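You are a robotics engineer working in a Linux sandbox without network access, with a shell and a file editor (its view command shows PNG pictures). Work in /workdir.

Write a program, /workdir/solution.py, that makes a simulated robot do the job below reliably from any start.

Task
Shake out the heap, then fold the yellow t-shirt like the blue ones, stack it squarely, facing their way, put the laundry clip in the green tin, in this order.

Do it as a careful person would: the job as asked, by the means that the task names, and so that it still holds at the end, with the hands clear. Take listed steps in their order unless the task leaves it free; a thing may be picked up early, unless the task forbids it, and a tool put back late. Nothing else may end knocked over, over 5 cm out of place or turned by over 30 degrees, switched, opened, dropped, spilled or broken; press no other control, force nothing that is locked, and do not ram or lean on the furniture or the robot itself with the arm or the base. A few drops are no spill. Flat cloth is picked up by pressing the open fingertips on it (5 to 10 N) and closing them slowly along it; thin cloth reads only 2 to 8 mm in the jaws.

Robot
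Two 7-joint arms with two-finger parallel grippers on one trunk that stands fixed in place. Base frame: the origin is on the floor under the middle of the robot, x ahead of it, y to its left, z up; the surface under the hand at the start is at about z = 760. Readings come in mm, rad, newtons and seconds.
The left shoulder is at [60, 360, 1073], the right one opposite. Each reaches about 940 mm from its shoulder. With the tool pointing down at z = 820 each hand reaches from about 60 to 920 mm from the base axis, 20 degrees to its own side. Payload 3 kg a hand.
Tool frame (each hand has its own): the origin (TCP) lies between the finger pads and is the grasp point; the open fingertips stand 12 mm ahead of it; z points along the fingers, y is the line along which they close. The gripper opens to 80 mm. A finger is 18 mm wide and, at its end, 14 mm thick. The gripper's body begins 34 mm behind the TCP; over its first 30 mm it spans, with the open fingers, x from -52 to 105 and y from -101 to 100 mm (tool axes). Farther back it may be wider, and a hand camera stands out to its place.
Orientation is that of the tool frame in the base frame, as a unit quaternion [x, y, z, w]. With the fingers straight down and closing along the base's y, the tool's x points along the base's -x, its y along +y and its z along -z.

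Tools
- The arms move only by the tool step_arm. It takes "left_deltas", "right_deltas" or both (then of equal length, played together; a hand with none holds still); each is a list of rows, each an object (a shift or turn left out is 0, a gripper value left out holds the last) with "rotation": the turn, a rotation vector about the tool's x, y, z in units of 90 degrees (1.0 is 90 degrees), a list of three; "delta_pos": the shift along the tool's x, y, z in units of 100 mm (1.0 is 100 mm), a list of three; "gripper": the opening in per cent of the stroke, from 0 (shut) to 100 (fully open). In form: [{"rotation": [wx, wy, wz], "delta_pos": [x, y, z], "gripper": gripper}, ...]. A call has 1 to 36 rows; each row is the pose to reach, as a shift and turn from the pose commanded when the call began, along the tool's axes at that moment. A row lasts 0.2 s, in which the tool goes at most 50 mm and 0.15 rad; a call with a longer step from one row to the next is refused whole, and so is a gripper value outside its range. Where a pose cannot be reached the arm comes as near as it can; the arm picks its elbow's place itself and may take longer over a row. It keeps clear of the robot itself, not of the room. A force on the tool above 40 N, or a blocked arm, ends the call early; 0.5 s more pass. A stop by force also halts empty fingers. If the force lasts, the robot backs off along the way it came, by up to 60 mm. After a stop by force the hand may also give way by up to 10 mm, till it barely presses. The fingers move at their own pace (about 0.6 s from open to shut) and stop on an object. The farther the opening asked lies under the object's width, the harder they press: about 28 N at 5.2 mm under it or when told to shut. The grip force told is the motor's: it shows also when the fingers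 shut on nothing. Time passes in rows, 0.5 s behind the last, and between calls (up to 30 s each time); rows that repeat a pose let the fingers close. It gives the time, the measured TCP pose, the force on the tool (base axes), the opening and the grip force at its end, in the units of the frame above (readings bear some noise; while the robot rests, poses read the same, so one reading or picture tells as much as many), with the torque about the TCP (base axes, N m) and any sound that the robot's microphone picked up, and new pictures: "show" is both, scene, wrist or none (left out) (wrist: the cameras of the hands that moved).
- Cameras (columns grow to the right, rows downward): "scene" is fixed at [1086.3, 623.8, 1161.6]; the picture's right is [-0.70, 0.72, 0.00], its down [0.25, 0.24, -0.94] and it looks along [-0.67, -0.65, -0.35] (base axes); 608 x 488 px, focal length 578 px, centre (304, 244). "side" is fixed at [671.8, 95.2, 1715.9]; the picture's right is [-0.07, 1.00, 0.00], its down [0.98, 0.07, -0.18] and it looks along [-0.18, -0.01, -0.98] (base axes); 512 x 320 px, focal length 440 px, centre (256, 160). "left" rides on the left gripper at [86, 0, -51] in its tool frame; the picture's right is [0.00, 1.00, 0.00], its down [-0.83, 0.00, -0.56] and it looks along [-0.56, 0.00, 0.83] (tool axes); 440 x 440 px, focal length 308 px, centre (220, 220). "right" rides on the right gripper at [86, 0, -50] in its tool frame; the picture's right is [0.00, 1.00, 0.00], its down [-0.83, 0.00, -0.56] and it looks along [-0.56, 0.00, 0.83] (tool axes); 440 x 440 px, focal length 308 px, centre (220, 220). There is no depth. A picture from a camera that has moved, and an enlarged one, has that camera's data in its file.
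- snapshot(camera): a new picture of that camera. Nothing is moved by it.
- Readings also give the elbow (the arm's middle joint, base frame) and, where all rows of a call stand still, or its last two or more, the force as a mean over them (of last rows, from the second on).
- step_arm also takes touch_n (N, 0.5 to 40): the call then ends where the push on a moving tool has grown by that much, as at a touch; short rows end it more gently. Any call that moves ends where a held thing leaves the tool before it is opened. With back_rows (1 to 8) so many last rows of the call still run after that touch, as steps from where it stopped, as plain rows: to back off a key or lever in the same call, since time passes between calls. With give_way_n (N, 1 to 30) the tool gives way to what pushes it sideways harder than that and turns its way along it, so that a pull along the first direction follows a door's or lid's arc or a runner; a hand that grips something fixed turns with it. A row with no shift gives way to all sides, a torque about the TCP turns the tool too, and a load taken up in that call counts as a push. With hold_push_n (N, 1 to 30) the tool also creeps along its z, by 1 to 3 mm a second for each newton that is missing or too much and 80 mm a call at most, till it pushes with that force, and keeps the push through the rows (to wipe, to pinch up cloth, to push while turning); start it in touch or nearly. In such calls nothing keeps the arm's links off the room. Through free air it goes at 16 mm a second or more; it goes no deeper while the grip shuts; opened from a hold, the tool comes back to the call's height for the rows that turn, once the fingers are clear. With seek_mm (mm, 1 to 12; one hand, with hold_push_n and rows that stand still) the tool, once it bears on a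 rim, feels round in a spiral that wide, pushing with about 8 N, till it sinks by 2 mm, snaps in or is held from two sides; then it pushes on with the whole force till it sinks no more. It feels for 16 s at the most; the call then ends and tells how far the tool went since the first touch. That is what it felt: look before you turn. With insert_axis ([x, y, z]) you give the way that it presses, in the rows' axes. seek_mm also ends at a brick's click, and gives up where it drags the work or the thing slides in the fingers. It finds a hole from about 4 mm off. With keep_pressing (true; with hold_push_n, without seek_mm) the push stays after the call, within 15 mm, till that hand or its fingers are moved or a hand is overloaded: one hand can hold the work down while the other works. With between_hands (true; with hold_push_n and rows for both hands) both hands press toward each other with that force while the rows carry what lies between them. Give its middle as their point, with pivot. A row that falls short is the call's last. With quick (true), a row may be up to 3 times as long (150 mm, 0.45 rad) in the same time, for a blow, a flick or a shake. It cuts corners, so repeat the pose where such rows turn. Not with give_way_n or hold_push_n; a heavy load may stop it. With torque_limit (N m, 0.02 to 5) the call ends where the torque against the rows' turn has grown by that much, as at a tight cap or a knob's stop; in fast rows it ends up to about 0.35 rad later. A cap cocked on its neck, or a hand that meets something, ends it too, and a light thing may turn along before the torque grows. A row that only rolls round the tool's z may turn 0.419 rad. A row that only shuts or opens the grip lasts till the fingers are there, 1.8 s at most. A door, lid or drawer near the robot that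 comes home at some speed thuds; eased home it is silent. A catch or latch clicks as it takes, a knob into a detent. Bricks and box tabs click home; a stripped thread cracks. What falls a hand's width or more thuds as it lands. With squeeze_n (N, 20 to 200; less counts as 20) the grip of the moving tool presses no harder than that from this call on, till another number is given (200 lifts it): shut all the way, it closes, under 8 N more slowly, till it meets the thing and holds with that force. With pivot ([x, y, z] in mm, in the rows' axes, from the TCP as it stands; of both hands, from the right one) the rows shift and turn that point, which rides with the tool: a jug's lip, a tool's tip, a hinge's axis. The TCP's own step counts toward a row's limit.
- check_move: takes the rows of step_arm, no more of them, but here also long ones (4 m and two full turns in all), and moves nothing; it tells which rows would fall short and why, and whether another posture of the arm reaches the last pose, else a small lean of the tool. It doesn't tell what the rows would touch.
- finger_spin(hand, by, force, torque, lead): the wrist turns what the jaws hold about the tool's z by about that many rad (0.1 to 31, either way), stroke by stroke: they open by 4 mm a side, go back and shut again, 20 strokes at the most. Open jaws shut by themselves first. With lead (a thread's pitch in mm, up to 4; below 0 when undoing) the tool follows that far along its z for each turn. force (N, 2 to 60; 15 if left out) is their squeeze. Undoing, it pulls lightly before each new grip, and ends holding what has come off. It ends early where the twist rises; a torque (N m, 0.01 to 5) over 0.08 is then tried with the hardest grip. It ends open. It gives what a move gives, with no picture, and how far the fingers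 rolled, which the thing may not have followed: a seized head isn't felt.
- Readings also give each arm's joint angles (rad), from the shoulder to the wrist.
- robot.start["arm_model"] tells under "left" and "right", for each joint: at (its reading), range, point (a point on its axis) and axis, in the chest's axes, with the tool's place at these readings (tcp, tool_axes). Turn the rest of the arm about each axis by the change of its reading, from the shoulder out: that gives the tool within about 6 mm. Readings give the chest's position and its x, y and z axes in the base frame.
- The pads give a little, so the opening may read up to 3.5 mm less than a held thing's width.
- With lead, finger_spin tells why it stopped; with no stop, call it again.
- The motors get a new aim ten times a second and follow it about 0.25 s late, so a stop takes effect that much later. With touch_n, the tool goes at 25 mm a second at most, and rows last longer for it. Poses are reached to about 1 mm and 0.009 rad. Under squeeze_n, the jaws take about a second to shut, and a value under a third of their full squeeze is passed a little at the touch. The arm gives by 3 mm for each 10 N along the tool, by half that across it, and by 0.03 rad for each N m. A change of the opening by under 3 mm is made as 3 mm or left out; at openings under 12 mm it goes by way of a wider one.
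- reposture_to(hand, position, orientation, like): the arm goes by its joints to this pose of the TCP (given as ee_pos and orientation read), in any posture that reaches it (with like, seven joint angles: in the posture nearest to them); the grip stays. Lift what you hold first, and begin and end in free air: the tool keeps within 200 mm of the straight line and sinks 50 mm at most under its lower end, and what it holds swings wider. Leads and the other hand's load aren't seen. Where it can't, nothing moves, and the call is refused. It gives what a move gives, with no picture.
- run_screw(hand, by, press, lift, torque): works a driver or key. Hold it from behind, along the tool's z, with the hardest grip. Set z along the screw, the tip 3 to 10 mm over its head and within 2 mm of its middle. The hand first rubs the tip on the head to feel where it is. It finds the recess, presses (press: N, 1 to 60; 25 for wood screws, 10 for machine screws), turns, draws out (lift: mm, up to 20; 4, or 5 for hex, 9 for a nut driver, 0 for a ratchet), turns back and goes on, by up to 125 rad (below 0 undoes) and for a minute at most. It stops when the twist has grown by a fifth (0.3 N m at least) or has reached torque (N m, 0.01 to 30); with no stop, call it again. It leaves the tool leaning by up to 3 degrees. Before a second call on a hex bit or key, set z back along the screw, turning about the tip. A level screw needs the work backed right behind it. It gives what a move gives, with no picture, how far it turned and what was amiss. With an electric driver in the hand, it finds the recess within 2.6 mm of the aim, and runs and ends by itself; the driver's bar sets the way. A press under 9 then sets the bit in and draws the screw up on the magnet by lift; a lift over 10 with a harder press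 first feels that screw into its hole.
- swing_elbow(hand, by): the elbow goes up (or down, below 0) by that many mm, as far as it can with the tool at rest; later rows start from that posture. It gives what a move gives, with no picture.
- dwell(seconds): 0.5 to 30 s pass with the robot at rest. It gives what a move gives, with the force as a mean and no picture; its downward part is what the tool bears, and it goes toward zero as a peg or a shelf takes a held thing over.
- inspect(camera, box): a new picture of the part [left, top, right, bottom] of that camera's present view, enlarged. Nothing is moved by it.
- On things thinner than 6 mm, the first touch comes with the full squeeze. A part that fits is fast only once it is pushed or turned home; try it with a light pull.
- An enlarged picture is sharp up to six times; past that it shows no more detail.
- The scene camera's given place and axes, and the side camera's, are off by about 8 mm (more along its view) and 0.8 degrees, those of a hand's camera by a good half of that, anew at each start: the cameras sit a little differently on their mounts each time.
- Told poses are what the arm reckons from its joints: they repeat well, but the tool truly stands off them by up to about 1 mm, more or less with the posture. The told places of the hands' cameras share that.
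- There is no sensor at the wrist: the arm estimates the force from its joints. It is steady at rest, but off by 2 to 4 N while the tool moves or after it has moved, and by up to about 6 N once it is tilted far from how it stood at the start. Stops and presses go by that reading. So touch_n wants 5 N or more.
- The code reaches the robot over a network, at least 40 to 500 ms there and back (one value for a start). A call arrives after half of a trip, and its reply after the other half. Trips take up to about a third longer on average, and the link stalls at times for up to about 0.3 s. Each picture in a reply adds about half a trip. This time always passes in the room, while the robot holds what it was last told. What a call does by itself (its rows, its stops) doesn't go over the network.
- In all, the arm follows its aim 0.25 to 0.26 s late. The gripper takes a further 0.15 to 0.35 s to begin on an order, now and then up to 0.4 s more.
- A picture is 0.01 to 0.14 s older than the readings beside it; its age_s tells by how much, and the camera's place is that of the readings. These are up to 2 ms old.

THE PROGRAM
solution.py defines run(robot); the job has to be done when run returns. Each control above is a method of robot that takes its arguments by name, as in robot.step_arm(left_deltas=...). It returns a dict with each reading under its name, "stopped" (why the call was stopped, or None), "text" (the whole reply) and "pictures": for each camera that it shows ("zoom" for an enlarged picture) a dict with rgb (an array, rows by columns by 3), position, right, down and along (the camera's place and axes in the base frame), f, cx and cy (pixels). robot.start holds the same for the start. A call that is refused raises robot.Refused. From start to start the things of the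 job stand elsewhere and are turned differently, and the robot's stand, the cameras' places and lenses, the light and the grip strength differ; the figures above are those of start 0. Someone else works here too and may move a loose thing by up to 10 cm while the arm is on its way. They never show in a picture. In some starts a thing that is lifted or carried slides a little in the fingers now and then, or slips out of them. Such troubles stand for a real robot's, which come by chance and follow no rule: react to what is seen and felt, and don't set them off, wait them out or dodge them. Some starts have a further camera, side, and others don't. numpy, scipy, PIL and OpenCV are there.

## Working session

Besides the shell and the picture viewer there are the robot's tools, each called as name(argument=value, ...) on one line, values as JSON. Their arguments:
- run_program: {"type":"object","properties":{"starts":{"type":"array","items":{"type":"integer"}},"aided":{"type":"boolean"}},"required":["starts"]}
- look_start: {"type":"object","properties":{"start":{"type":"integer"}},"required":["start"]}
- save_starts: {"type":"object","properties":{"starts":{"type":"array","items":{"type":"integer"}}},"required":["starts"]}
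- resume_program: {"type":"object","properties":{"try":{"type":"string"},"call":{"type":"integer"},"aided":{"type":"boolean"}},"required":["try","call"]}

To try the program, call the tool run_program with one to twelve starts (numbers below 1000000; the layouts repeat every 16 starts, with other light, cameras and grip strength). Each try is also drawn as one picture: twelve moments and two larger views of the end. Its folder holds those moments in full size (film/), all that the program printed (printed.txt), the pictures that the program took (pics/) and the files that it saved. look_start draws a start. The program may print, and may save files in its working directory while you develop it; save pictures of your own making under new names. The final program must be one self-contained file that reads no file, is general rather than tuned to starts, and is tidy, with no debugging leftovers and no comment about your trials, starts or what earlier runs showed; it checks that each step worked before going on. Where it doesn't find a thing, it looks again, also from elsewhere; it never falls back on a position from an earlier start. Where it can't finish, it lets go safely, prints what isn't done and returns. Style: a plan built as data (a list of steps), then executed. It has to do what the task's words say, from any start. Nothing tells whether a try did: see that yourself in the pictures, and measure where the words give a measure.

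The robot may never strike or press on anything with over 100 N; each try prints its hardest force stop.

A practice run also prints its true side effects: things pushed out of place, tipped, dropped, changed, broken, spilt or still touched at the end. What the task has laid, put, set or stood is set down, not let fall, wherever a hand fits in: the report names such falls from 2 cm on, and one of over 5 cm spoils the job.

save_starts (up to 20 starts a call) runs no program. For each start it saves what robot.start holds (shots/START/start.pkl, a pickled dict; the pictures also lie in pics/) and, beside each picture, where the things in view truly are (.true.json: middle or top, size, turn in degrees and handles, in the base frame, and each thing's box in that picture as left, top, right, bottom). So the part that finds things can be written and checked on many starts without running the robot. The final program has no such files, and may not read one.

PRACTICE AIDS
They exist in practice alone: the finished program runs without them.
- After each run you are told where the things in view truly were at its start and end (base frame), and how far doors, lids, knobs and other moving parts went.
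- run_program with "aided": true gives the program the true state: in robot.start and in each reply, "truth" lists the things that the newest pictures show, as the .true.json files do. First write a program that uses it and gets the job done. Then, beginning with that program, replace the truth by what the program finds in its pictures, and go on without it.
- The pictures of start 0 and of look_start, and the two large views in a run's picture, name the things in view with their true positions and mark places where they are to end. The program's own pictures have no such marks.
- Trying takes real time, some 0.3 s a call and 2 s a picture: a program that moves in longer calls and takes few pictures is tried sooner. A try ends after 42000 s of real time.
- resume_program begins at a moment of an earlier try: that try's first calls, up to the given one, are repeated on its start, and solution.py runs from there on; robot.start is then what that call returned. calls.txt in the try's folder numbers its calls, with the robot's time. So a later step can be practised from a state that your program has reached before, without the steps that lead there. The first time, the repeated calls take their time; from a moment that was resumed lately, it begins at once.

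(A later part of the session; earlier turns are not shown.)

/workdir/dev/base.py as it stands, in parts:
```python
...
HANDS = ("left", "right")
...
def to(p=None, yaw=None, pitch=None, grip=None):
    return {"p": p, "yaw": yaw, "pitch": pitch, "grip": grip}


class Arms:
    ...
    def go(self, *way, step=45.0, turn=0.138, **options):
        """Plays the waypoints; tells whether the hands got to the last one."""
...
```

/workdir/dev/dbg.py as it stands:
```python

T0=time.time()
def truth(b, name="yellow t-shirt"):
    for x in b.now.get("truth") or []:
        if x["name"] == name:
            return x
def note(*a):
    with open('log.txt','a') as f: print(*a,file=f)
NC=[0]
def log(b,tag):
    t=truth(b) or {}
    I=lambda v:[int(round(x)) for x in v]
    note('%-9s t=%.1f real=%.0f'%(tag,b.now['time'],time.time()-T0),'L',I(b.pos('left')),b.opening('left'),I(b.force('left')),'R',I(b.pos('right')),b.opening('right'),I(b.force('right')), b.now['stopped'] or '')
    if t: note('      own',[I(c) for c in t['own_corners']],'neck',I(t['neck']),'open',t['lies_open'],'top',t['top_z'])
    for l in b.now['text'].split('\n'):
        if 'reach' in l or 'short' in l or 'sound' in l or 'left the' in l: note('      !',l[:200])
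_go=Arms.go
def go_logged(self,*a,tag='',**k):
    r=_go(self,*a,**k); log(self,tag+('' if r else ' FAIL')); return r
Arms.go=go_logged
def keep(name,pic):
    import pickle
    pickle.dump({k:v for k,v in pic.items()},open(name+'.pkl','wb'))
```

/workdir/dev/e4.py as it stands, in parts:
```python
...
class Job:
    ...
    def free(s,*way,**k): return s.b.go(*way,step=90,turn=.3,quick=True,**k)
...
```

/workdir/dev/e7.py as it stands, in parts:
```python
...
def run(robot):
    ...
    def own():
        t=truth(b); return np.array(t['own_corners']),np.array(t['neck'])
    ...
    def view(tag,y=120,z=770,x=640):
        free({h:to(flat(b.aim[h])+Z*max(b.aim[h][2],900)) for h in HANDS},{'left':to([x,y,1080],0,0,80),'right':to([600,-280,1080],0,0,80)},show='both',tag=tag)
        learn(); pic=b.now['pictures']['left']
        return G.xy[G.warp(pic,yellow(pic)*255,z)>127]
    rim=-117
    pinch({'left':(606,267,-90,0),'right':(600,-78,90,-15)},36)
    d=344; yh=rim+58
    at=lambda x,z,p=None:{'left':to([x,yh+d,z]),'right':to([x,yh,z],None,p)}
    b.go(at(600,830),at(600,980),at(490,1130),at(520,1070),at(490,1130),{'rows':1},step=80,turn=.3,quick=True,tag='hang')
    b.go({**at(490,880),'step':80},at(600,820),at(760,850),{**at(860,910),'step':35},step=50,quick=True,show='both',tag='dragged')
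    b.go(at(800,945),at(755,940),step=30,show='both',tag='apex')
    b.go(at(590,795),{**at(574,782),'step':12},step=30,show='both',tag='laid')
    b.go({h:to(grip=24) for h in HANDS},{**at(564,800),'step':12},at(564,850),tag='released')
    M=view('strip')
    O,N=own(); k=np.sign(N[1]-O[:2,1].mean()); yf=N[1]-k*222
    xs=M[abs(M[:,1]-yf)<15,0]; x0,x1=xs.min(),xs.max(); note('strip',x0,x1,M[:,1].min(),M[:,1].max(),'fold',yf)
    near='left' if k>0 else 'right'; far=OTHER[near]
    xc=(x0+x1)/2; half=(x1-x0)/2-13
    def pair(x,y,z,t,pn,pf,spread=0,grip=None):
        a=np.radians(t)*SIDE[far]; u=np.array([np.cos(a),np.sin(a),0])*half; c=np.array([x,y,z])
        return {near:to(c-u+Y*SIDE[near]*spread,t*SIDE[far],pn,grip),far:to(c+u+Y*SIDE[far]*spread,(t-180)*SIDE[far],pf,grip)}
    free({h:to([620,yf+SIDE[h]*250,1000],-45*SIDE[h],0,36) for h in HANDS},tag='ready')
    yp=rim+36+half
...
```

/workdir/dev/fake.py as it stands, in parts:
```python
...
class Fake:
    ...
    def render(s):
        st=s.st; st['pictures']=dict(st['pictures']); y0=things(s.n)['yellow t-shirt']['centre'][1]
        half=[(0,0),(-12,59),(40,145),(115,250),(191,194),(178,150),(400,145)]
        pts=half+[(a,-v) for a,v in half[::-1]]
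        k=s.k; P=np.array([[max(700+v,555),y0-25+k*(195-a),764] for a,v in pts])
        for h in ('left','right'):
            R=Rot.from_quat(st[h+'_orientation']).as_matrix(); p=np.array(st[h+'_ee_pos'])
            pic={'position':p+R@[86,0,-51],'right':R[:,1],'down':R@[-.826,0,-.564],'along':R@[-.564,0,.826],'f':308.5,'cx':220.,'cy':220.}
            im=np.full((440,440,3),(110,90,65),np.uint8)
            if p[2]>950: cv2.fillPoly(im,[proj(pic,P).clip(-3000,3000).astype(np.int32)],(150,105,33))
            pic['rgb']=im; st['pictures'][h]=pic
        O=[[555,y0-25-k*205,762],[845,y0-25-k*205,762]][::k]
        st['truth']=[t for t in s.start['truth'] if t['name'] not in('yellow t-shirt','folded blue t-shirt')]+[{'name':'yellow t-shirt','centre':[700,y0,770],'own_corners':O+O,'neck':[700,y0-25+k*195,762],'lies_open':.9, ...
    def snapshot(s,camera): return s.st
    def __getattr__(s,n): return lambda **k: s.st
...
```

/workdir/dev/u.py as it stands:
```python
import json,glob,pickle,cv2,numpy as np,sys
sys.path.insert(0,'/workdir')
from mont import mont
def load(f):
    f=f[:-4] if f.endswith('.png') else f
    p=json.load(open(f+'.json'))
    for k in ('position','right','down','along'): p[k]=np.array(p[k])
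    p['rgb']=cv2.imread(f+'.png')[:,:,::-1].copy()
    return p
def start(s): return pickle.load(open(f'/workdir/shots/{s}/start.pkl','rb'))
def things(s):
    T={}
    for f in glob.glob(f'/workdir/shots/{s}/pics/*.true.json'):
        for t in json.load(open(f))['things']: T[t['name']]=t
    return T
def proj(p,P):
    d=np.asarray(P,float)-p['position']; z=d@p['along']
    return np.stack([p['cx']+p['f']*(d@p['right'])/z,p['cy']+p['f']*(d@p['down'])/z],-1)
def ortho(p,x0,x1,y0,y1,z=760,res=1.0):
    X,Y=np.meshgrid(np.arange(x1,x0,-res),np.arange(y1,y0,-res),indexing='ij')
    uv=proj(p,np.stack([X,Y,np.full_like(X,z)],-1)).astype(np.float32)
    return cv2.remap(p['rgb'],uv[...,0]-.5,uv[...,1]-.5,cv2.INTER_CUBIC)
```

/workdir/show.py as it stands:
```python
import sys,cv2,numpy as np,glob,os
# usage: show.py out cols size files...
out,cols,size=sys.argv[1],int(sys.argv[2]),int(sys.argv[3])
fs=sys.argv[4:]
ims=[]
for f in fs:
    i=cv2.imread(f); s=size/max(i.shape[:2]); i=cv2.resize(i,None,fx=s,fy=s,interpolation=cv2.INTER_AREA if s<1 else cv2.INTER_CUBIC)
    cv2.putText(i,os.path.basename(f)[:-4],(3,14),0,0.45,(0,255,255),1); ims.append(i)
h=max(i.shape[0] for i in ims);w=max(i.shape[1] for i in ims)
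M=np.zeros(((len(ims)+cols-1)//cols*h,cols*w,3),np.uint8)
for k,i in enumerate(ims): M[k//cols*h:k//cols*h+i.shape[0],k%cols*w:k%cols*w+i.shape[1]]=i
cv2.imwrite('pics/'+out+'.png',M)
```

```bash
cd /workdir/dev && sed -i "s/    def snapshot(s,camera): return s.st/    def snapshot(s,camera): return s.st\n    def check_move(s,**k): return {'text':'every row is in reach'}/" fake.py && python3 - <<'E'
import re
s=open('fake.py').read()
s=s.replace("'foot_top_z': [785.0, 806.0]}]","'foot_top_z': [785.0, 806.0]},{'name': 'folded blue t-shirt', 'centre': [850.0, y0+280, 774.0],'yaw':-90},{'name':'flat wooden tray','centre':[850,y0+280,764],'yaw':-90}]")
open('fake.py','w').write(s)
E
python3 fake.py 4 2>&1 | tail -20; grep -v own /tmp/fk/log.txt | cut -c1-150 | tail -50
```

```text
far 32 right [ 958.  268. 1023.]
far 32 right [ 949.  268. 1015.]
far 32 right [931. 267. 999.]
far 32 right [914. 266. 983.]
far 32 right [896. 265. 967.]
far 32 right [879. 264. 951.]
far 32 right [861. 263. 936.]
far 32 right [844. 262. 920.]
far 32 right [826. 262. 904.]
far 32 right [809. 261. 888.]
far 32 right [791. 260. 872.]
far 32 right [774. 259. 856.]
far 32 right [766. 258. 849.]
far 32 right [758. 258. 843.]
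far 32 right [751. 258. 836.]
far 33 right [751. 258. 836.]
far 33 right [746. 257. 844.]
far 33 right [741. 257. 851.]
far 33 right [741. 257. 879.]
4 calls 39 time 92.49999999999999
over      t=2.7 real=0 L [606, 267, 781] 36.0 [0, 0, 0] R [600, -78, 781] 36.0 [0, 0, 0] 
pinched   t=4.0 real=0 L [606, 267, 781] 5 [0, 0, 0] R [600, -78, 781] 5 [0, 0, 0] 
hang      t=6.5 real=0 L [490, 285, 1130] 5 [0, 0, 0] R [490, -59, 1130] 5 [0, 0, 0] 
dragged   t=10.2 real=0 L [860, 285, 910] 5 [0, 0, 0] R [860, -59, 910] 5 [0, 0, 0] 
apex      t=11.9 real=0 L [755, 285, 940] 5 [0, 0, 0] R [755, -59, 940] 5 [0, 0, 0] 
laid      t=14.6 real=0 L [574, 285, 782] 5 [0, 0, 0] R [574, -59, 782] 5 [0, 0, 0] 
released  t=16.3 real=0 L [564, 285, 850] 24.0 [0, 0, 0] R [564, -59, 850] 24.0 [0, 0, 0] 
strip     t=18.4 real=0 L [640, 120, 1080] 80.0 [0, 0, 0] R [600, -280, 1080] 80.0 [0, 0, 0] 
strip 556.0 844.0 -82.0 324.0 fold 149.0
ready     t=19.9 real=0 L [620, 399, 1000] 36.0 [0, 0, 0] R [620, -101, 1000] 36.0 [0, 0, 0] 
over      t=23.4 real=0 L [831, 149, 788] 36.0 [0, 0, 0] R [569, 149, 788] 36.0 [0, 0, 0] 
pinched   t=24.7 real=0 L [831, 149, 788] 5 [0, 0, 0] R [569, 149, 788] 5 [0, 0, 0] 
up        t=27.0 real=0 L [831, 149, 1035] 5 [0, 0, 0] R [569, 149, 1035] 5 [0, 0, 0] 
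CHECK turn (np.float64(700.0), np.float64(149.0)) 9 every row is in reach
turned    t=30.9 real=0 L [700, 181, 1035] 5 [0, 0, 0] R [700, -81, 1035] 5 [0, 0, 0] 
touch     t=33.0 real=0 L [810, 181, 1000] 5 [0, 0, 0] R [810, -81, 1000] 5 [0, 0, 0] 
packet laid t=36.3 real=0 L [578, 181, 786] 5 [0, 0, 0] R [578, -81, 786] 5 [0, 0, 0] 
released  t=38.0 real=0 L [568, 181, 860] 24.0 [0, 0, 0] R [568, -81, 860] 24.0 [0, 0, 0] 
          t=39.3 real=0 L [570, 270, 950] 24.0 [0, 0, 0] R [570, -170, 950] 24.0 [0, 0, 0] 
packet    t=40.8 real=0 L [640, 110, 1080] 80.0 [0, 0, 0] R [600, -280, 1080] 80.0 [0, 0, 0] 
packet 556.0 930.0 -44.0 316.0 -76.0 318.0
pile      t=42.5 real=0 L [720, 400, 1080] 80.0 [0, 0, 0] R [600, -280, 1080] 80.0 [0, 0, 0] 
{'name': 'laundry clip', 'centre': [599.0, 377.0, 768.0], 'size': [80.0, 23.0, 16.0], 'yaw': 18.0, 'tilt': 0, 'foot_top_z': [760.0, 776.0], 'box': [12
over clip t=44.6 real=0 L [599, 377, 775] 55.0 [0, 0, 0] R [600, -280, 1080] 80.0 [0, 0, 0] 
clip      t=45.5 real=0 L [599, 377, 775] 5 [0, 0, 0] R [600, -280, 1080] 80.0 [0, 0, 0] 
clip aside t=50.1 real=0 L [625, 677, 880] 55.0 [0, 0, 0] R [600, -280, 1080] 80.0 [0, 0, 0] 
before [('folded blue', [850, 427, 795], -87.0), ('low', [850, 427, 774], -90), ('flat wooden', [850, 427, 764], -90), ('green tin', [625, 527, 775], 
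over rim  t=52.4 real=0 L [714, 427, 790] 70.0 [0, 0, 0] R [600, -280, 1080] 80.0 [0, 0, 0] 
pressed   t=53.7 real=0 L [714, 427, 790] 70.0 [0, 0, 0] R [600, -280, 1080] 80.0 [0, 0, 0] 
slid      t=58.6 real=0 L [554, 411, 790] 70.0 [0, 0, 0] R [600, -280, 1080] 80.0 [0, 0, 0] 
slid [('folded blue', [850, 427, 795], -87.0), ('low', [850, 427, 774], -90), ('flat wooden', [850, 427, 764], -90), ('green tin', [625, 527, 775], -9
look      t=60.5 real=0 L [640, 411, 1080] 70.0 [0, 0, 0] R [600, -280, 1080] 80.0 [0, 0, 0] 
after [('folded blue', [850, 427, 795], -87.0), ('low', [850, 427, 774], -90), ('flat wooden', [850, 427, 764], -90), ('green tin', [625, 527, 775], -
over      t=63.6 real=0 L [578, 300, 797] 32.0 [0, 0, 0] R [578, -28, 797] 32.0 [0, 0, 0] 
pinched   t=64.9 real=0 L [578, 300, 797] 5 [0, 0, 0] R [578, -28, 797] 5 [0, 0, 0] 
up        t=68.2 real=0 L [726, 300, 1075] 5 [0, 0, 0] R [726, -28, 1075] 5 [0, 0, 0] 
CHECK pile 13 every row is in reach
touch     t=73.5 real=0 L [949, 596, 1031] 5 [0, 0, 0] R [966, 269, 1031] 5 [0, 0, 0] 
on pile   t=77.2 real=0 L [734, 585, 836] 5 [0, 0, 0] R [751, 258, 836] 5 [0, 0, 0] 
released  t=78.9 real=0 L [724, 585, 906] 24.0 [0, 0, 0] R [741, 257, 906] 24.0 [0, 0, 0] 
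          t=81.0 real=0 L [570, 627, 980] 24.0 [0, 0, 0] R [570, 227, 980] 24.0 [0, 0, 0] 
result    t=83.1 real=0 L [640, 427, 1080] 80.0 [0, 0, 0] R [600, -280, 1080] 80.0 [0, 0, 0] 
stacked [('folded blue', [850, 427, 795], -87.0), ('low', [850, 427, 774], -90), ('flat wooden', [850, 427, 764], -90), ('green tin', [625, 527, 775],
over rim  t=85.4 real=0 L [712, 427, 790] 70.0 [0, 0, 0] R [600, -280, 1080] 80.0 [0, 0, 0] 
pressed   t=86.7 real=0 L [712, 427, 790] 70.0 [0, 0, 0] R [600, -280, 1080] 80.0 [0, 0, 0] 
slid      t=90.6 real=0 L [712, 427, 790] 70.0 [0, 0, 0] R [600, -280, 1080] 80.0 [0, 0, 0] 
slid [('folded blue', [850, 427, 795], -87.0), ('low', [850, 427, 774], -90), ('flat wooden', [850, 427, 764], -90), ('green tin', [625, 527, 775], -9
look      t=92.5 real=0 L [780, 427, 1080] 70.0 [0, 0, 0] R [600, -280, 1080] 80.0 [0, 0, 0] 
after [('folded blue', [850, 427, 795], -87.0), ('low', [850, 427, 774], -90), ('flat wooden', [850, 427, 764], -90), ('green tin', [625, 527, 775], -
```

resume_program(try="006_start4", call=38, aided=true)

```text
start 4: the program ran to its end; ended at 215 s after 45 calls; force stops 1, the hardest at 40 N; side effects: tee tray was pushed out of place; picture: runs/011_start4/film.png
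truly, at the start (base frame, mm): yellow t-shirt middle [703.0, 147.0, 793.0], its own corners (two of the hem, then the upper outer ends) [[765.0, 147.0, 762.0], [710.0, 140.0, 761.0], [671.0, 241.0, 761.0], [746.0, 75.0, 761.0]], the middle of its top edge [614.0, 167.0, 762.0], 20% lying open; laundry clip middle [599.0, 377.0, 768.0], turned 18.0 degrees; tee tin top [625.0, 527.0, 764.0], turned -99.0 degrees; green tin middle [625.0, 527.0, 775.0], turned -99.0 degrees; shallow wicker basket middle [681.0, -227.0, 790.0], turned -90.0 degrees
truly, at the end (base frame, mm): yellow t-shirt middle [792.0, 397.0, 818.0], its own corners (two of the hem, then the upper outer ends) [[783.0, 501.0, 768.0], [804.0, 331.0, 807.0], [806.0, 248.0, 813.0], [829.0, 457.0, 816.0]], the middle of its top edge [848.0, 451.0, 809.0], 26% lying open; laundry clip middle [625.0, 677.0, 768.0], turned 1.0 degrees; tee tin top [625.0, 527.0, 764.0], turned -99.0 degrees; folded blue t-shirt middle [817.0, 353.0, 795.0], turned -72.0 degrees; shallow wicker basket middle [682.0, -234.0, 790.0], turned -89.0 degrees; folded blue t-shirt middle [825.0, 352.0, 774.0], turned -74.0 degrees; flat wooden tray middle [808.0, 343.0, 764.0], turned -69.0 degrees; green tin middle [625.0, 527.0, 775.0], turned -99.0 degrees; walnut middle [898.0, -151.0, 783.0], turned -30.0 degrees
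truly, parts that move: nutcracker lever turns from -7 (shut) to 100 (open) degrees: 100 at the start, 100 to 100 on the way, 100 at the end
```

```bash
cd /workdir; cut -c1-260 runs/011_start4/log.txt | grep -v "own \[" ; ls runs/011_start4/pics/*.png | xargs -n1 basename | tr '\n' ' '
```

```text
over      t=99.7 real=48 L [607, 265, 781] 35.6 [-1, 0, 0] R [598, -78, 781] 35.6 [1, 0, -1] 
pinched   t=102.0 real=113 L [607, 265, 775] 3.2 [-1, 4, 6] R [598, -80, 776] 3.4 [1, 2, 8] 
hang      t=105.1 real=184 L [492, 286, 1127] 3.1 [0, 0, -1] R [491, -60, 1126] 3.4 [1, 1, -1] 
dragged   t=109.6 real=271 L [860, 285, 906] 3.1 [-1, 1, 0] R [860, -60, 903] 3.2 [2, 0, -1] 
apex      t=112.5 real=326 L [756, 284, 936] 3.1 [0, 1, 0] R [756, -61, 933] 3.2 [2, 0, -2] 
laid      t=115.6 real=388 L [575, 284, 780] 3.1 [0, 0, 3] R [575, -60, 780] 3.2 [2, 0, 6] 
released  t=119.1 real=464 L [564, 285, 846] 24.1 [1, 2, 0] R [564, -61, 844] 24.1 [2, 4, -1] 
strip     t=122.0 real=472 L [641, 120, 1077] 79.9 [0, 0, 0] R [601, -280, 1075] 79.9 [1, -1, -2] 
strip 574.0 750.0 -82.0 350.0 fold 106.0
ready     t=123.9 real=476 L [622, 358, 995] 36.2 [1, 2, 0] R [620, -142, 994] 35.5 [3, 0, -2] 
CHECK down 25 5 14 left hand would fall short: row 14 (row 14: the arm would meet the other arm; short by 46.0 mm and 0.0 rad; another posture of the arm reaches the last pose)
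right hand would fall short: row 11 (row 11: the arm would mee
CHECK down 30 5 14 left hand would fall short: row 14 (row 14: the arm would meet the other arm; short by 24.0 mm and 0.0 rad; another posture of the arm reaches the last pose)
CHECK down 35 5 14 every row is in reach
over      t=129.2 real=512 L [586, 106, 785] 36.2 [0, 0, 0] R [736, 104, 782] 35.5 [3, -1, 1] 
pinched   t=132.1 real=574 L [593, 105, 779] 3.8 [-1, 2, 8] R [738, 105, 779] 2.2 [3, 0, 5] 
up        t=135.7 real=644 L [588, 106, 1032] 3.8 [-1, 2, -2] R [739, 107, 1030] 2.2 [2, 1, -2] 
CHECK turn (np.float64(662.0), np.float64(106.0)) 9 left hand would fall short: row 8 (row 8: the arm would meet the other arm; short by 16.0 mm and 0.209 rad; no clear posture reaches the last pose from here; it does with the tool turned by [-0.367, -0.367, 0
CHECK turn (np.float64(602.0), np.float64(106.0)) 9 every row is in reach
turned    t=141.1 real=737 L [603, 70, 1031] 3.4 [1, 1, 1] R [605, -81, 1032] 2.2 [0, 0, -1] 
touch FAIL t=143.8 real=791 L [782, 70, 1026] 3.4 [-1, 1, 1] R [790, -80, 1027] 2.2 [1, 2, -1] 
      ! left hand out of reach, approached as far as the arm can: row 7 (row 7: joint 1 at its end (1 is at the shoulder); short by 7.0 mm and 0.0 rad)
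packet laid t=147.4 real=869 L [580, 69, 787] 3.4 [3, 0, 4] R [578, -80, 786] 2.2 [1, 1, 0] 
released  t=150.2 real=928 L [568, 68, 860] 23.6 [0, -1, 0] R [568, -81, 860] 24.1 [2, 0, 0] 
          t=151.7 real=931 L [570, 214, 949] 23.6 [0, -1, -1] R [569, -226, 950] 24.1 [0, -1, 0] 
packet    t=153.7 real=938 L [640, 54, 1080] 79.9 [-1, 1, 0] R [600, -280, 1080] 79.9 [0, 0, -1] 
packet 564.0 794.0 -94.0 90.0 -116.0 130.0
pile      t=156.6 real=946 L [719, 400, 1080] 79.9 [0, 1, 0] R [600, -281, 1079] 79.9 [1, -1, -1] 
{'name': 'laundry clip', 'centre': [599.0, 377.0, 768.0], 'size': [80.0, 23.0, 16.0], 'yaw': 18.0, 'tilt': 0, 'foot_top_z': [760.0, 776.0]} {'name': 'green tin', 'centre': [625.0, 527.0, 775.0], 'size': [120.0, 80.0, 30.0], 'yaw': -99.0, 'tilt': 0, 'foot_top_z
over clip t=159.1 real=952 L [600, 376, 774] 55.1 [0, 1, 0] R [600, -281, 1079] 79.9 [1, -2, -2] 
clip      t=161.8 real=958 L [600, 376, 774] 17.8 [0, 1, 0] R [600, -281, 1079] 79.9 [1, -2, -2] 
clip down t=164.9 real=969 L [625, 677, 777] 17.8 [0, 0, 0] R [600, -281, 1079] 79.9 [1, -1, -1] 
clip aside t=166.9 real=975 L [624, 677, 880] 54.9 [1, 1, -2] R [600, -281, 1079] 79.9 [0, 0, -1] 
before [('folded blue', [822, 439, 795], -88.0), ('low', [833, 431, 774], -91.0), ('flat wooden', [829, 436, 764], -90.0), ('green tin', [625, 527, 775], -99.0)]
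over rim  t=169.2 real=981 L [694, 436, 790] 69.8 [-1, 1, -1] R [600, -281, 1079] 79.9 [2, 1, -2] 
pressed   t=170.8 real=986 L [694, 435, 782] 69.8 [-4, 2, 8] R [600, -281, 1080] 79.9 [2, 2, -2] 
slid      t=175.1 real=1009 L [557, 273, 780] 70.2 [8, 4, 13] R [600, -281, 1079] 79.9 [2, 1, -1] 
slid [('folded blue', [694, 328, 795], -68.0), ('low', [707, 326, 774], -70.0), ('flat wooden', [702, 328, 764], -69.0), ('green tin', [625, 527, 775], -99.0)]
look      t=177.4 real=1018 L [640, 279, 1073] 69.8 [0, 3, 0] R [600, -281, 1079] 79.9 [2, 2, -1] 
after [('folded blue', [691, 329, 795], -67.0), ('low', [704, 326, 774], -70.0), ('flat wooden', [699, 329, 764], -68.0), ('green tin', [625, 527, 775], -99.0)]
over      t=180.8 real=1033 L [585, 74, 794] 31.9 [1, 1, 0] R [586, -78, 798] 32.6 [2, 0, -1] 
pinched   t=184.1 real=1129 L [586, 72, 785] 3.1 [-1, 1, 6] R [586, -82, 779] 0.0 [-1, 1, 7] 
up        t=188.1 real=1226 L [734, 74, 1072] 3.1 [1, 0, 0] R [735, -78, 1071] 0.0 [2, -2, -2] 
CHECK pile 12 right hand would fall short: row 5, 6, 7, 8 (row 5: the arm is stretched; short by 19.0 mm and 0.122 rad; another posture of the arm reaches the last pose)
touch FAIL t=192.9 real=1316 L [710, 419, 1070] 3.1 [-1, 1, 1] R [758, 274, 1067] 0.0 [1, 1, -1] 
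      ! right hand out of reach, approached as far as the arm can: row 16 (row 16: the arm is stretched; short by 14.0 mm and 0.0 rad)
on pile   t=197.2 real=1412 L [563, 357, 837] 3.1 [1, 1, 2] R [623, 216, 836] 0.0 [1, 1, -2] 
released  t=199.8 real=1470 L [553, 353, 906] 24.1 [-1, 0, 0] R [613, 212, 905] 23.9 [2, -1, -2] 
          t=201.5 real=1476 L [570, 530, 980] 24.1 [0, 1, 0] R [571, 128, 980] 23.9 [1, 2, 0] 
result    t=204.4 real=1486 L [640, 329, 1081] 79.6 [-2, 1, 0] R [600, -279, 1080] 79.9 [1, 0, -2] 
stacked [('folded blue', [691, 329, 795], -67.0), ('low', [704, 326, 774], -70.0), ('flat wooden', [699, 329, 764], -68.0), ('green tin', [625, 527, 775], -99.0)]
over rim  t=207.1 real=1512 L [571, 277, 790] 69.7 [0, 2, 0] R [601, -279, 1080] 79.9 [0, -1, -1] 
pressed   t=208.7 real=1543 L [574, 277, 782] 69.7 [0, 1, 0] R [601, -279, 1080] 79.9 [0, -1, -1] 
slid FAIL t=212.3 real=1636 L [699, 322, 778] 69.7 [0, 1, 0] R [601, -279, 1080] 79.9 [2, 0, 0] stopped in row 15 (left hand): the force on the tool passed its limit at 40 N (the readings are from after the stop); the commanded pose is now the measured one
slid [('folded blue', [814, 353, 795], -72.0), ('low', [825, 352, 774], -74.0), ('flat wooden', [808, 343, 764], -69.0), ('green tin', [625, 527, 775], -99.0)]
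look      t=214.6 real=1683 L [758, 437, 1080] 69.7 [0, 2, 0] R [601, -279, 1080] 79.9 [2, 0, 1] 
after [('folded blue', [817, 353, 795], -72.0), ('low', [825, 352, 774], -74.0), ('flat wooden', [808, 343, 764], -69.0), ('green tin', [625, 527, 775], -99.0)]
{'name': 'yellow t-shirt', 'centre': [792.0, 397.0, 818.0], 'corners': [[769.0, 528.0, 761.0], [671.0, 412.0, 811.0], [806.0, 248.0, 813.0], [903.0, 388.0, 818.0]], 'top_z': 857.0, 'own_corners': [[783.0, 501.0, 768.0], [804.0, 331.0, 807.0], [806.0, 248.0, 81
054_left.png 054_right.png 057_left.png 057_right.png 057_scene.png 059_left.png 059_right.png 059_scene.png 060_left.png 060_right.png 060_scene.png 061_left.png 061_right.png 061_scene.png 063_left.png 063_right.png 063_scene.png 070_left.png 070_right.png 070_scene.png 071_left.png 071_right.png 071_scene.png 074_left.png 074_right.png 074_scene.png 075_left.png 075_right.png 075_scene.png 076_left.png 076_right.png 076_scene.png 079_left.png 079_right.png 079_scene.png 080_left.png 080_right.png 080_scene.png 086_left.png 086_scene.png 088_left.png 088_scene.png 089_left.png 089_scene.png 091_left.png 091_right.png 091_scene.png 092_left.png 092_right.png 092_scene.png 094_left.png 094_right.png 094_scene.png 095_left.png 095_right.png 095_scene.png 098_left.png 098_right.png 098_scene.png 099_left.png 099_scene.png 101_left.png 101_scene.png 102_left.png 102_scene.png 
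```

```bash
cd /workdir && P=runs/011_start4/pics; python3 show.py a 4 480 $P/059_scene.png $P/060_scene.png $P/061_scene.png $P/063_left.png $P/071_scene.png $P/074_scene.png $P/076_scene.png $P/079_left.png
```

```text
(no output)
```

View /workdir/pics/a.png

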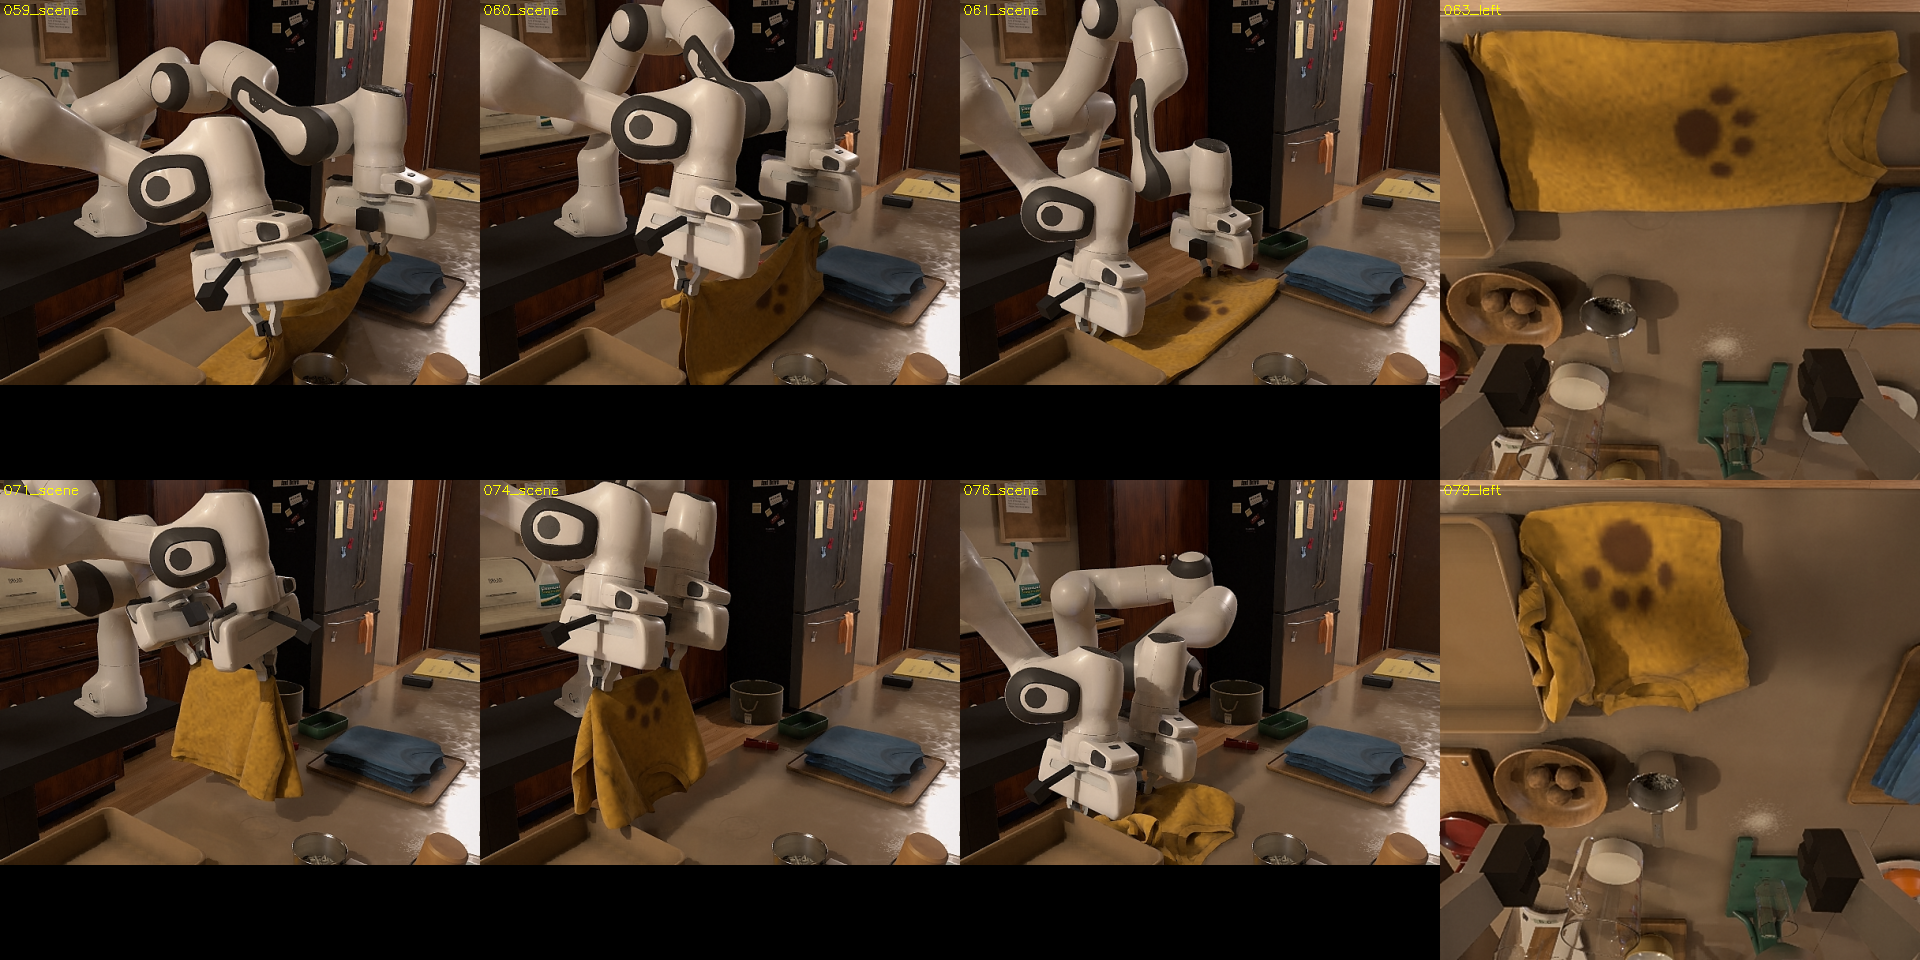

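```bash
cd /workdir && python3 - <<'E'
import cv2,numpy as np
P='runs/011_start4/pics/'
def c(f,box=None,s=1):
    i=cv2.imread(P+f+'.png')
    if box: i=i[box[1]:box[3],box[0]:box[2]]
    i=cv2.resize(i,(480,480),interpolation=cv2.INTER_CUBIC); i=np.clip(i*1.4,0,255).astype(np.uint8); cv2.putText(i,f,(3,14),0,.5,(0,255,255)); return i
A=[c('071_scene',(170,190,430,450)),c('074_scene',(80,220,340,480)),c('075_scene',(170,220,430,480)),c('071_left')]
B=[c('071_right'),c('074_left'),c('074_right'),c('079_left',(40,0,300,260))]
cv2.imwrite('pics/a.png',np.vstack([np.hstack(A),np.hstack(B)]))
E
grep -A1 -E "^(strip|up|packet) " runs/011_start4/log.txt | grep own
```

```text
      own [[574, -66, 761], [706, -88, 762], [593, 240, 761], [721, 248, 770]] neck [649, 328, 762] open 0.51 top 785.0
      own [[567, 100, 828], [771, 57, 828], [742, 92, 808], [669, 108, 842]] neck [637, 127, 794] open 0.13 top 1030.0
      own [[682, 124, 762], [718, -95, 817], [719, -98, 798], [725, 37, 761]] neck [784, 12, 762] open 0.31 top 850.0
      own [[682, 124, 762], [718, -95, 817], [719, -98, 796], [725, 37, 761]] neck [785, 11, 762] open 0.31 top 849.0
      own [[718, 138, 870], [706, 44, 771], [706, -2, 761], [727, 82, 877]] neck [746, 73, 834] open 0.15 top 1066.0
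```

View /workdir/pics/a.png

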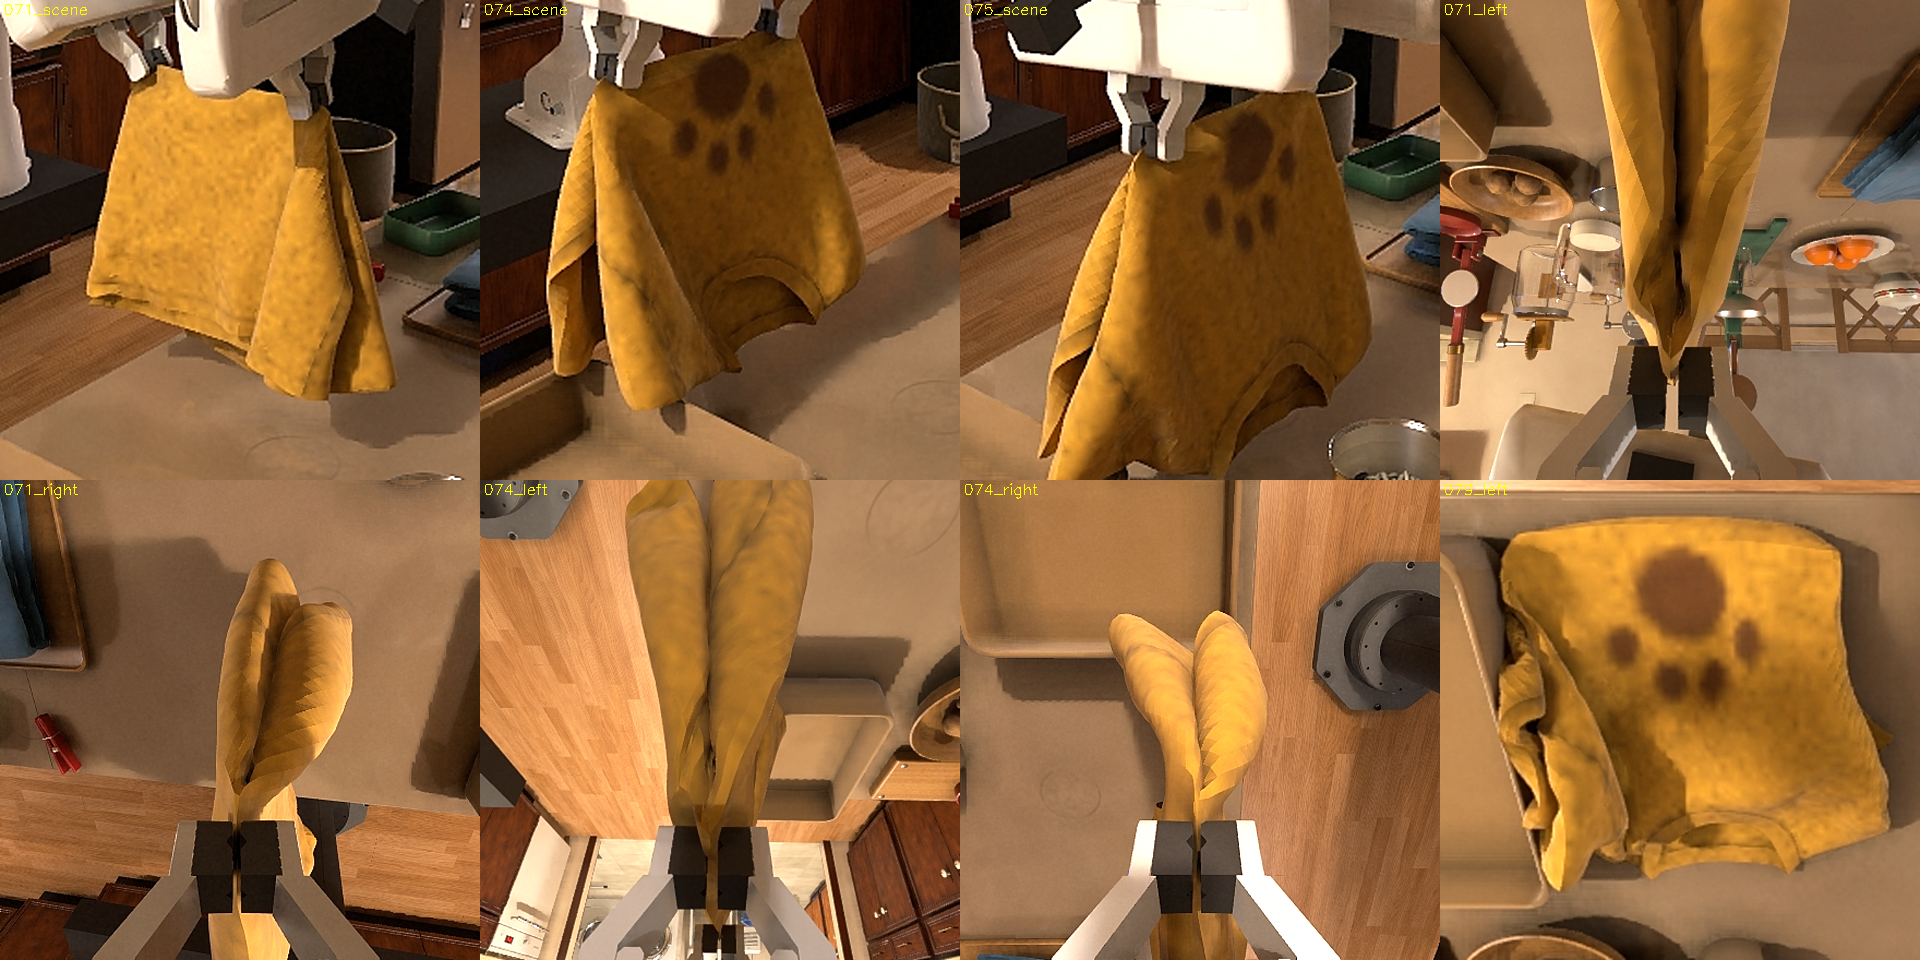

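```bash
cd /workdir && python3 - <<'E'
s=open('dev/e7.py').read()
i=s.index("    O,N=own(); k=np.sign")
s=s[:i].replace("show='both',tag='dragged'","tag='dragged'").replace("show='both',tag='apex'","tag='apex'").replace("show='both',tag='laid'","tag='laid'")+'''
    def test(tag,xl,yl,xr,yr,gap,F,slow=0,pitch=0):
        P={'left':(xl,yl),'right':(xr,yr)}
        at=lambda z,g=None:{h:to([*P[h],z],0,pitch,g) for h in HANDS}
        free(at(880,gap),{**at(830),'step':45},{**at(786),'step':22})
        seq=(gap,gap,0) if not slow else (gap,gap,gap,*np.linspace(gap,14,slow),0)
        b.go(*[{h:to(grip=g) for h in HANDS} for g in seq],hold_push_n=F,tag=tag)
        b.go(at(845),step=25,show='both',tag='lifted')
        b.go(at(795),at(795,gap),at(860),step=30)
    test('36/20',612,235,612,5,36,20)
    test('64/8',712,235,712,5,64,8)
    view('after')
    test('64/20',612,290,612,70,64,20)
    test('44/12 slow',712,290,712,70,44,12,8)
    view('after')
'''
open('dev/e8.py','w').write(s)
E
./mk.sh base.py vis.py geo.py dbg.py e8.py && cd dev && python3 fake.py 4
```

```text
built
4 calls 26 time 50.399999999999984
```

resume_program(try="006_start4", call=38, aided=true)

```text
start 4: the program ran to its end; ended at 180 s after 26 calls; force stops 0; side effects: none; picture: runs/012_start4/film.png
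truly, at the start (base frame, mm): yellow t-shirt middle [703.0, 147.0, 793.0], its own corners (two of the hem, then the upper outer ends) [[765.0, 147.0, 762.0], [710.0, 140.0, 761.0], [671.0, 241.0, 761.0], [746.0, 75.0, 761.0]], the middle of its top edge [614.0, 167.0, 762.0], 20% lying open; laundry clip middle [599.0, 377.0, 768.0], turned 18.0 degrees; tee tin top [625.0, 527.0, 764.0], turned -99.0 degrees; green tin middle [625.0, 527.0, 775.0], turned -99.0 degrees; shallow wicker basket middle [681.0, -227.0, 790.0], turned -90.0 degrees
truly, at the end (base frame, mm): yellow t-shirt middle [660.0, 142.0, 771.0], its own corners (two of the hem, then the upper outer ends) [[560.0, -7.0, 762.0], [685.0, -50.0, 762.0], [616.0, 236.0, 761.0], [715.0, 239.0, 766.0]], the middle of its top edge [664.0, 289.0, 761.0], 40% lying open; laundry clip middle [599.0, 377.0, 768.0], turned 18.0 degrees; tee tin top [625.0, 527.0, 764.0], turned -99.0 degrees; shallow wicker basket middle [682.0, -231.0, 790.0], turned -90.0 degrees; cup of rice middle [940.0, 20.0, 786.0], turned 0.0 degrees; walnut middle [898.0, -151.0, 783.0], turned -30.0 degrees; walnut middle [898.0, -109.0, 783.0], turned -150.0 degrees
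truly, parts that move: nutcracker lever turns from -7 (shut) to 100 (open) degrees: 100 at the start, 100 to 100 on the way, 100 at the end
```

```bash
cd /workdir; cut -c1-200 runs/012_start4/log.txt | grep -v "own \[" | grep -v "^   " | tail -14; ls runs/012_start4/pics/*.png | xargs -n1 basename | tr '\n' ' '; P=runs/012_start4/pics; F=$(ls $P/*_left.png $P/*_right.png | sort | tail -12); python3 show.py a 6 320 $F
```

```text
apex      t=112.4 real=329 L [756, 285, 936] 3.1 [0, 1, -1] R [754, -61, 934] 3.4 [2, 0, -1] 
laid      t=115.2 real=388 L [574, 285, 780] 3.1 [1, 1, 2] R [575, -60, 780] 3.6 [2, 0, 6] 
released  t=118.7 real=483 L [565, 286, 847] 24.1 [1, 1, -2] R [564, -60, 845] 23.6 [3, 2, -3] 
strip     t=121.0 real=492 L [641, 120, 1078] 79.9 [-1, 1, 0] R [599, -281, 1075] 79.7 [2, -1, -2] 
36/20     t=127.2 real=608 L [614, 232, 778] 5.2 [0, -4, 18] R [614, 6, 776] 3.8 [1, -2, 20] 
lifted FAIL t=128.5 real=648 L [610, 235, 835] 5.0 [0, -3, -1] R [610, 4, 832] 3.6 [3, 4, -1] 
64/8      t=137.5 real=840 L [711, 232, 777] 6.8 [1, -8, 8] R [713, 9, 777] 6.3 [2, 6, 8] 
lifted    t=138.9 real=881 L [711, 234, 839] 6.7 [0, -11, -2] R [710, 7, 837] 6.3 [1, 13, -2] 
after     t=148.7 real=1011 L [644, 126, 1074] 79.9 [0, 0, -1] R [601, -282, 1076] 79.9 [2, -1, -1] 
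64/20     t=156.0 real=1138 L [614, 290, 777] 5.8 [1, -10, 19] R [613, 70, 777] 7.2 [1, 7, 20] 
lifted FAIL t=157.3 real=1178 L [609, 290, 833] 4.9 [1, -11, -1] R [610, 70, 832] 7.0 [2, 11, -1] 
44/12 slow t=172.1 real=1483 L [714, 295, 781] 5.6 [1, 1, 12] R [716, 67, 776] 7.0 [2, 0, 12] 
lifted    t=173.6 real=1518 L [710, 290, 838] 5.0 [0, 1, 0] R [711, 69, 835] 6.8 [1, -1, 1] 
after     t=179.1 real=1577 L [642, 121, 1074] 79.9 [1, 1, -1] R [603, -280, 1074] 79.7 [1, 0, -1] 
054_left.png 054_right.png 057_left.png 057_right.png 057_scene.png 065_left.png 065_right.png 065_scene.png 068_left.png 068_right.png 068_scene.png 073_left.png 073_right.png 073_scene.png 075_left.png 075_right.png 075_scene.png 078_left.png 078_right.png 078_scene.png 083_left.png 083_right.png 083_scene.png 085_left.png 085_right.png 085_scene.png 
```

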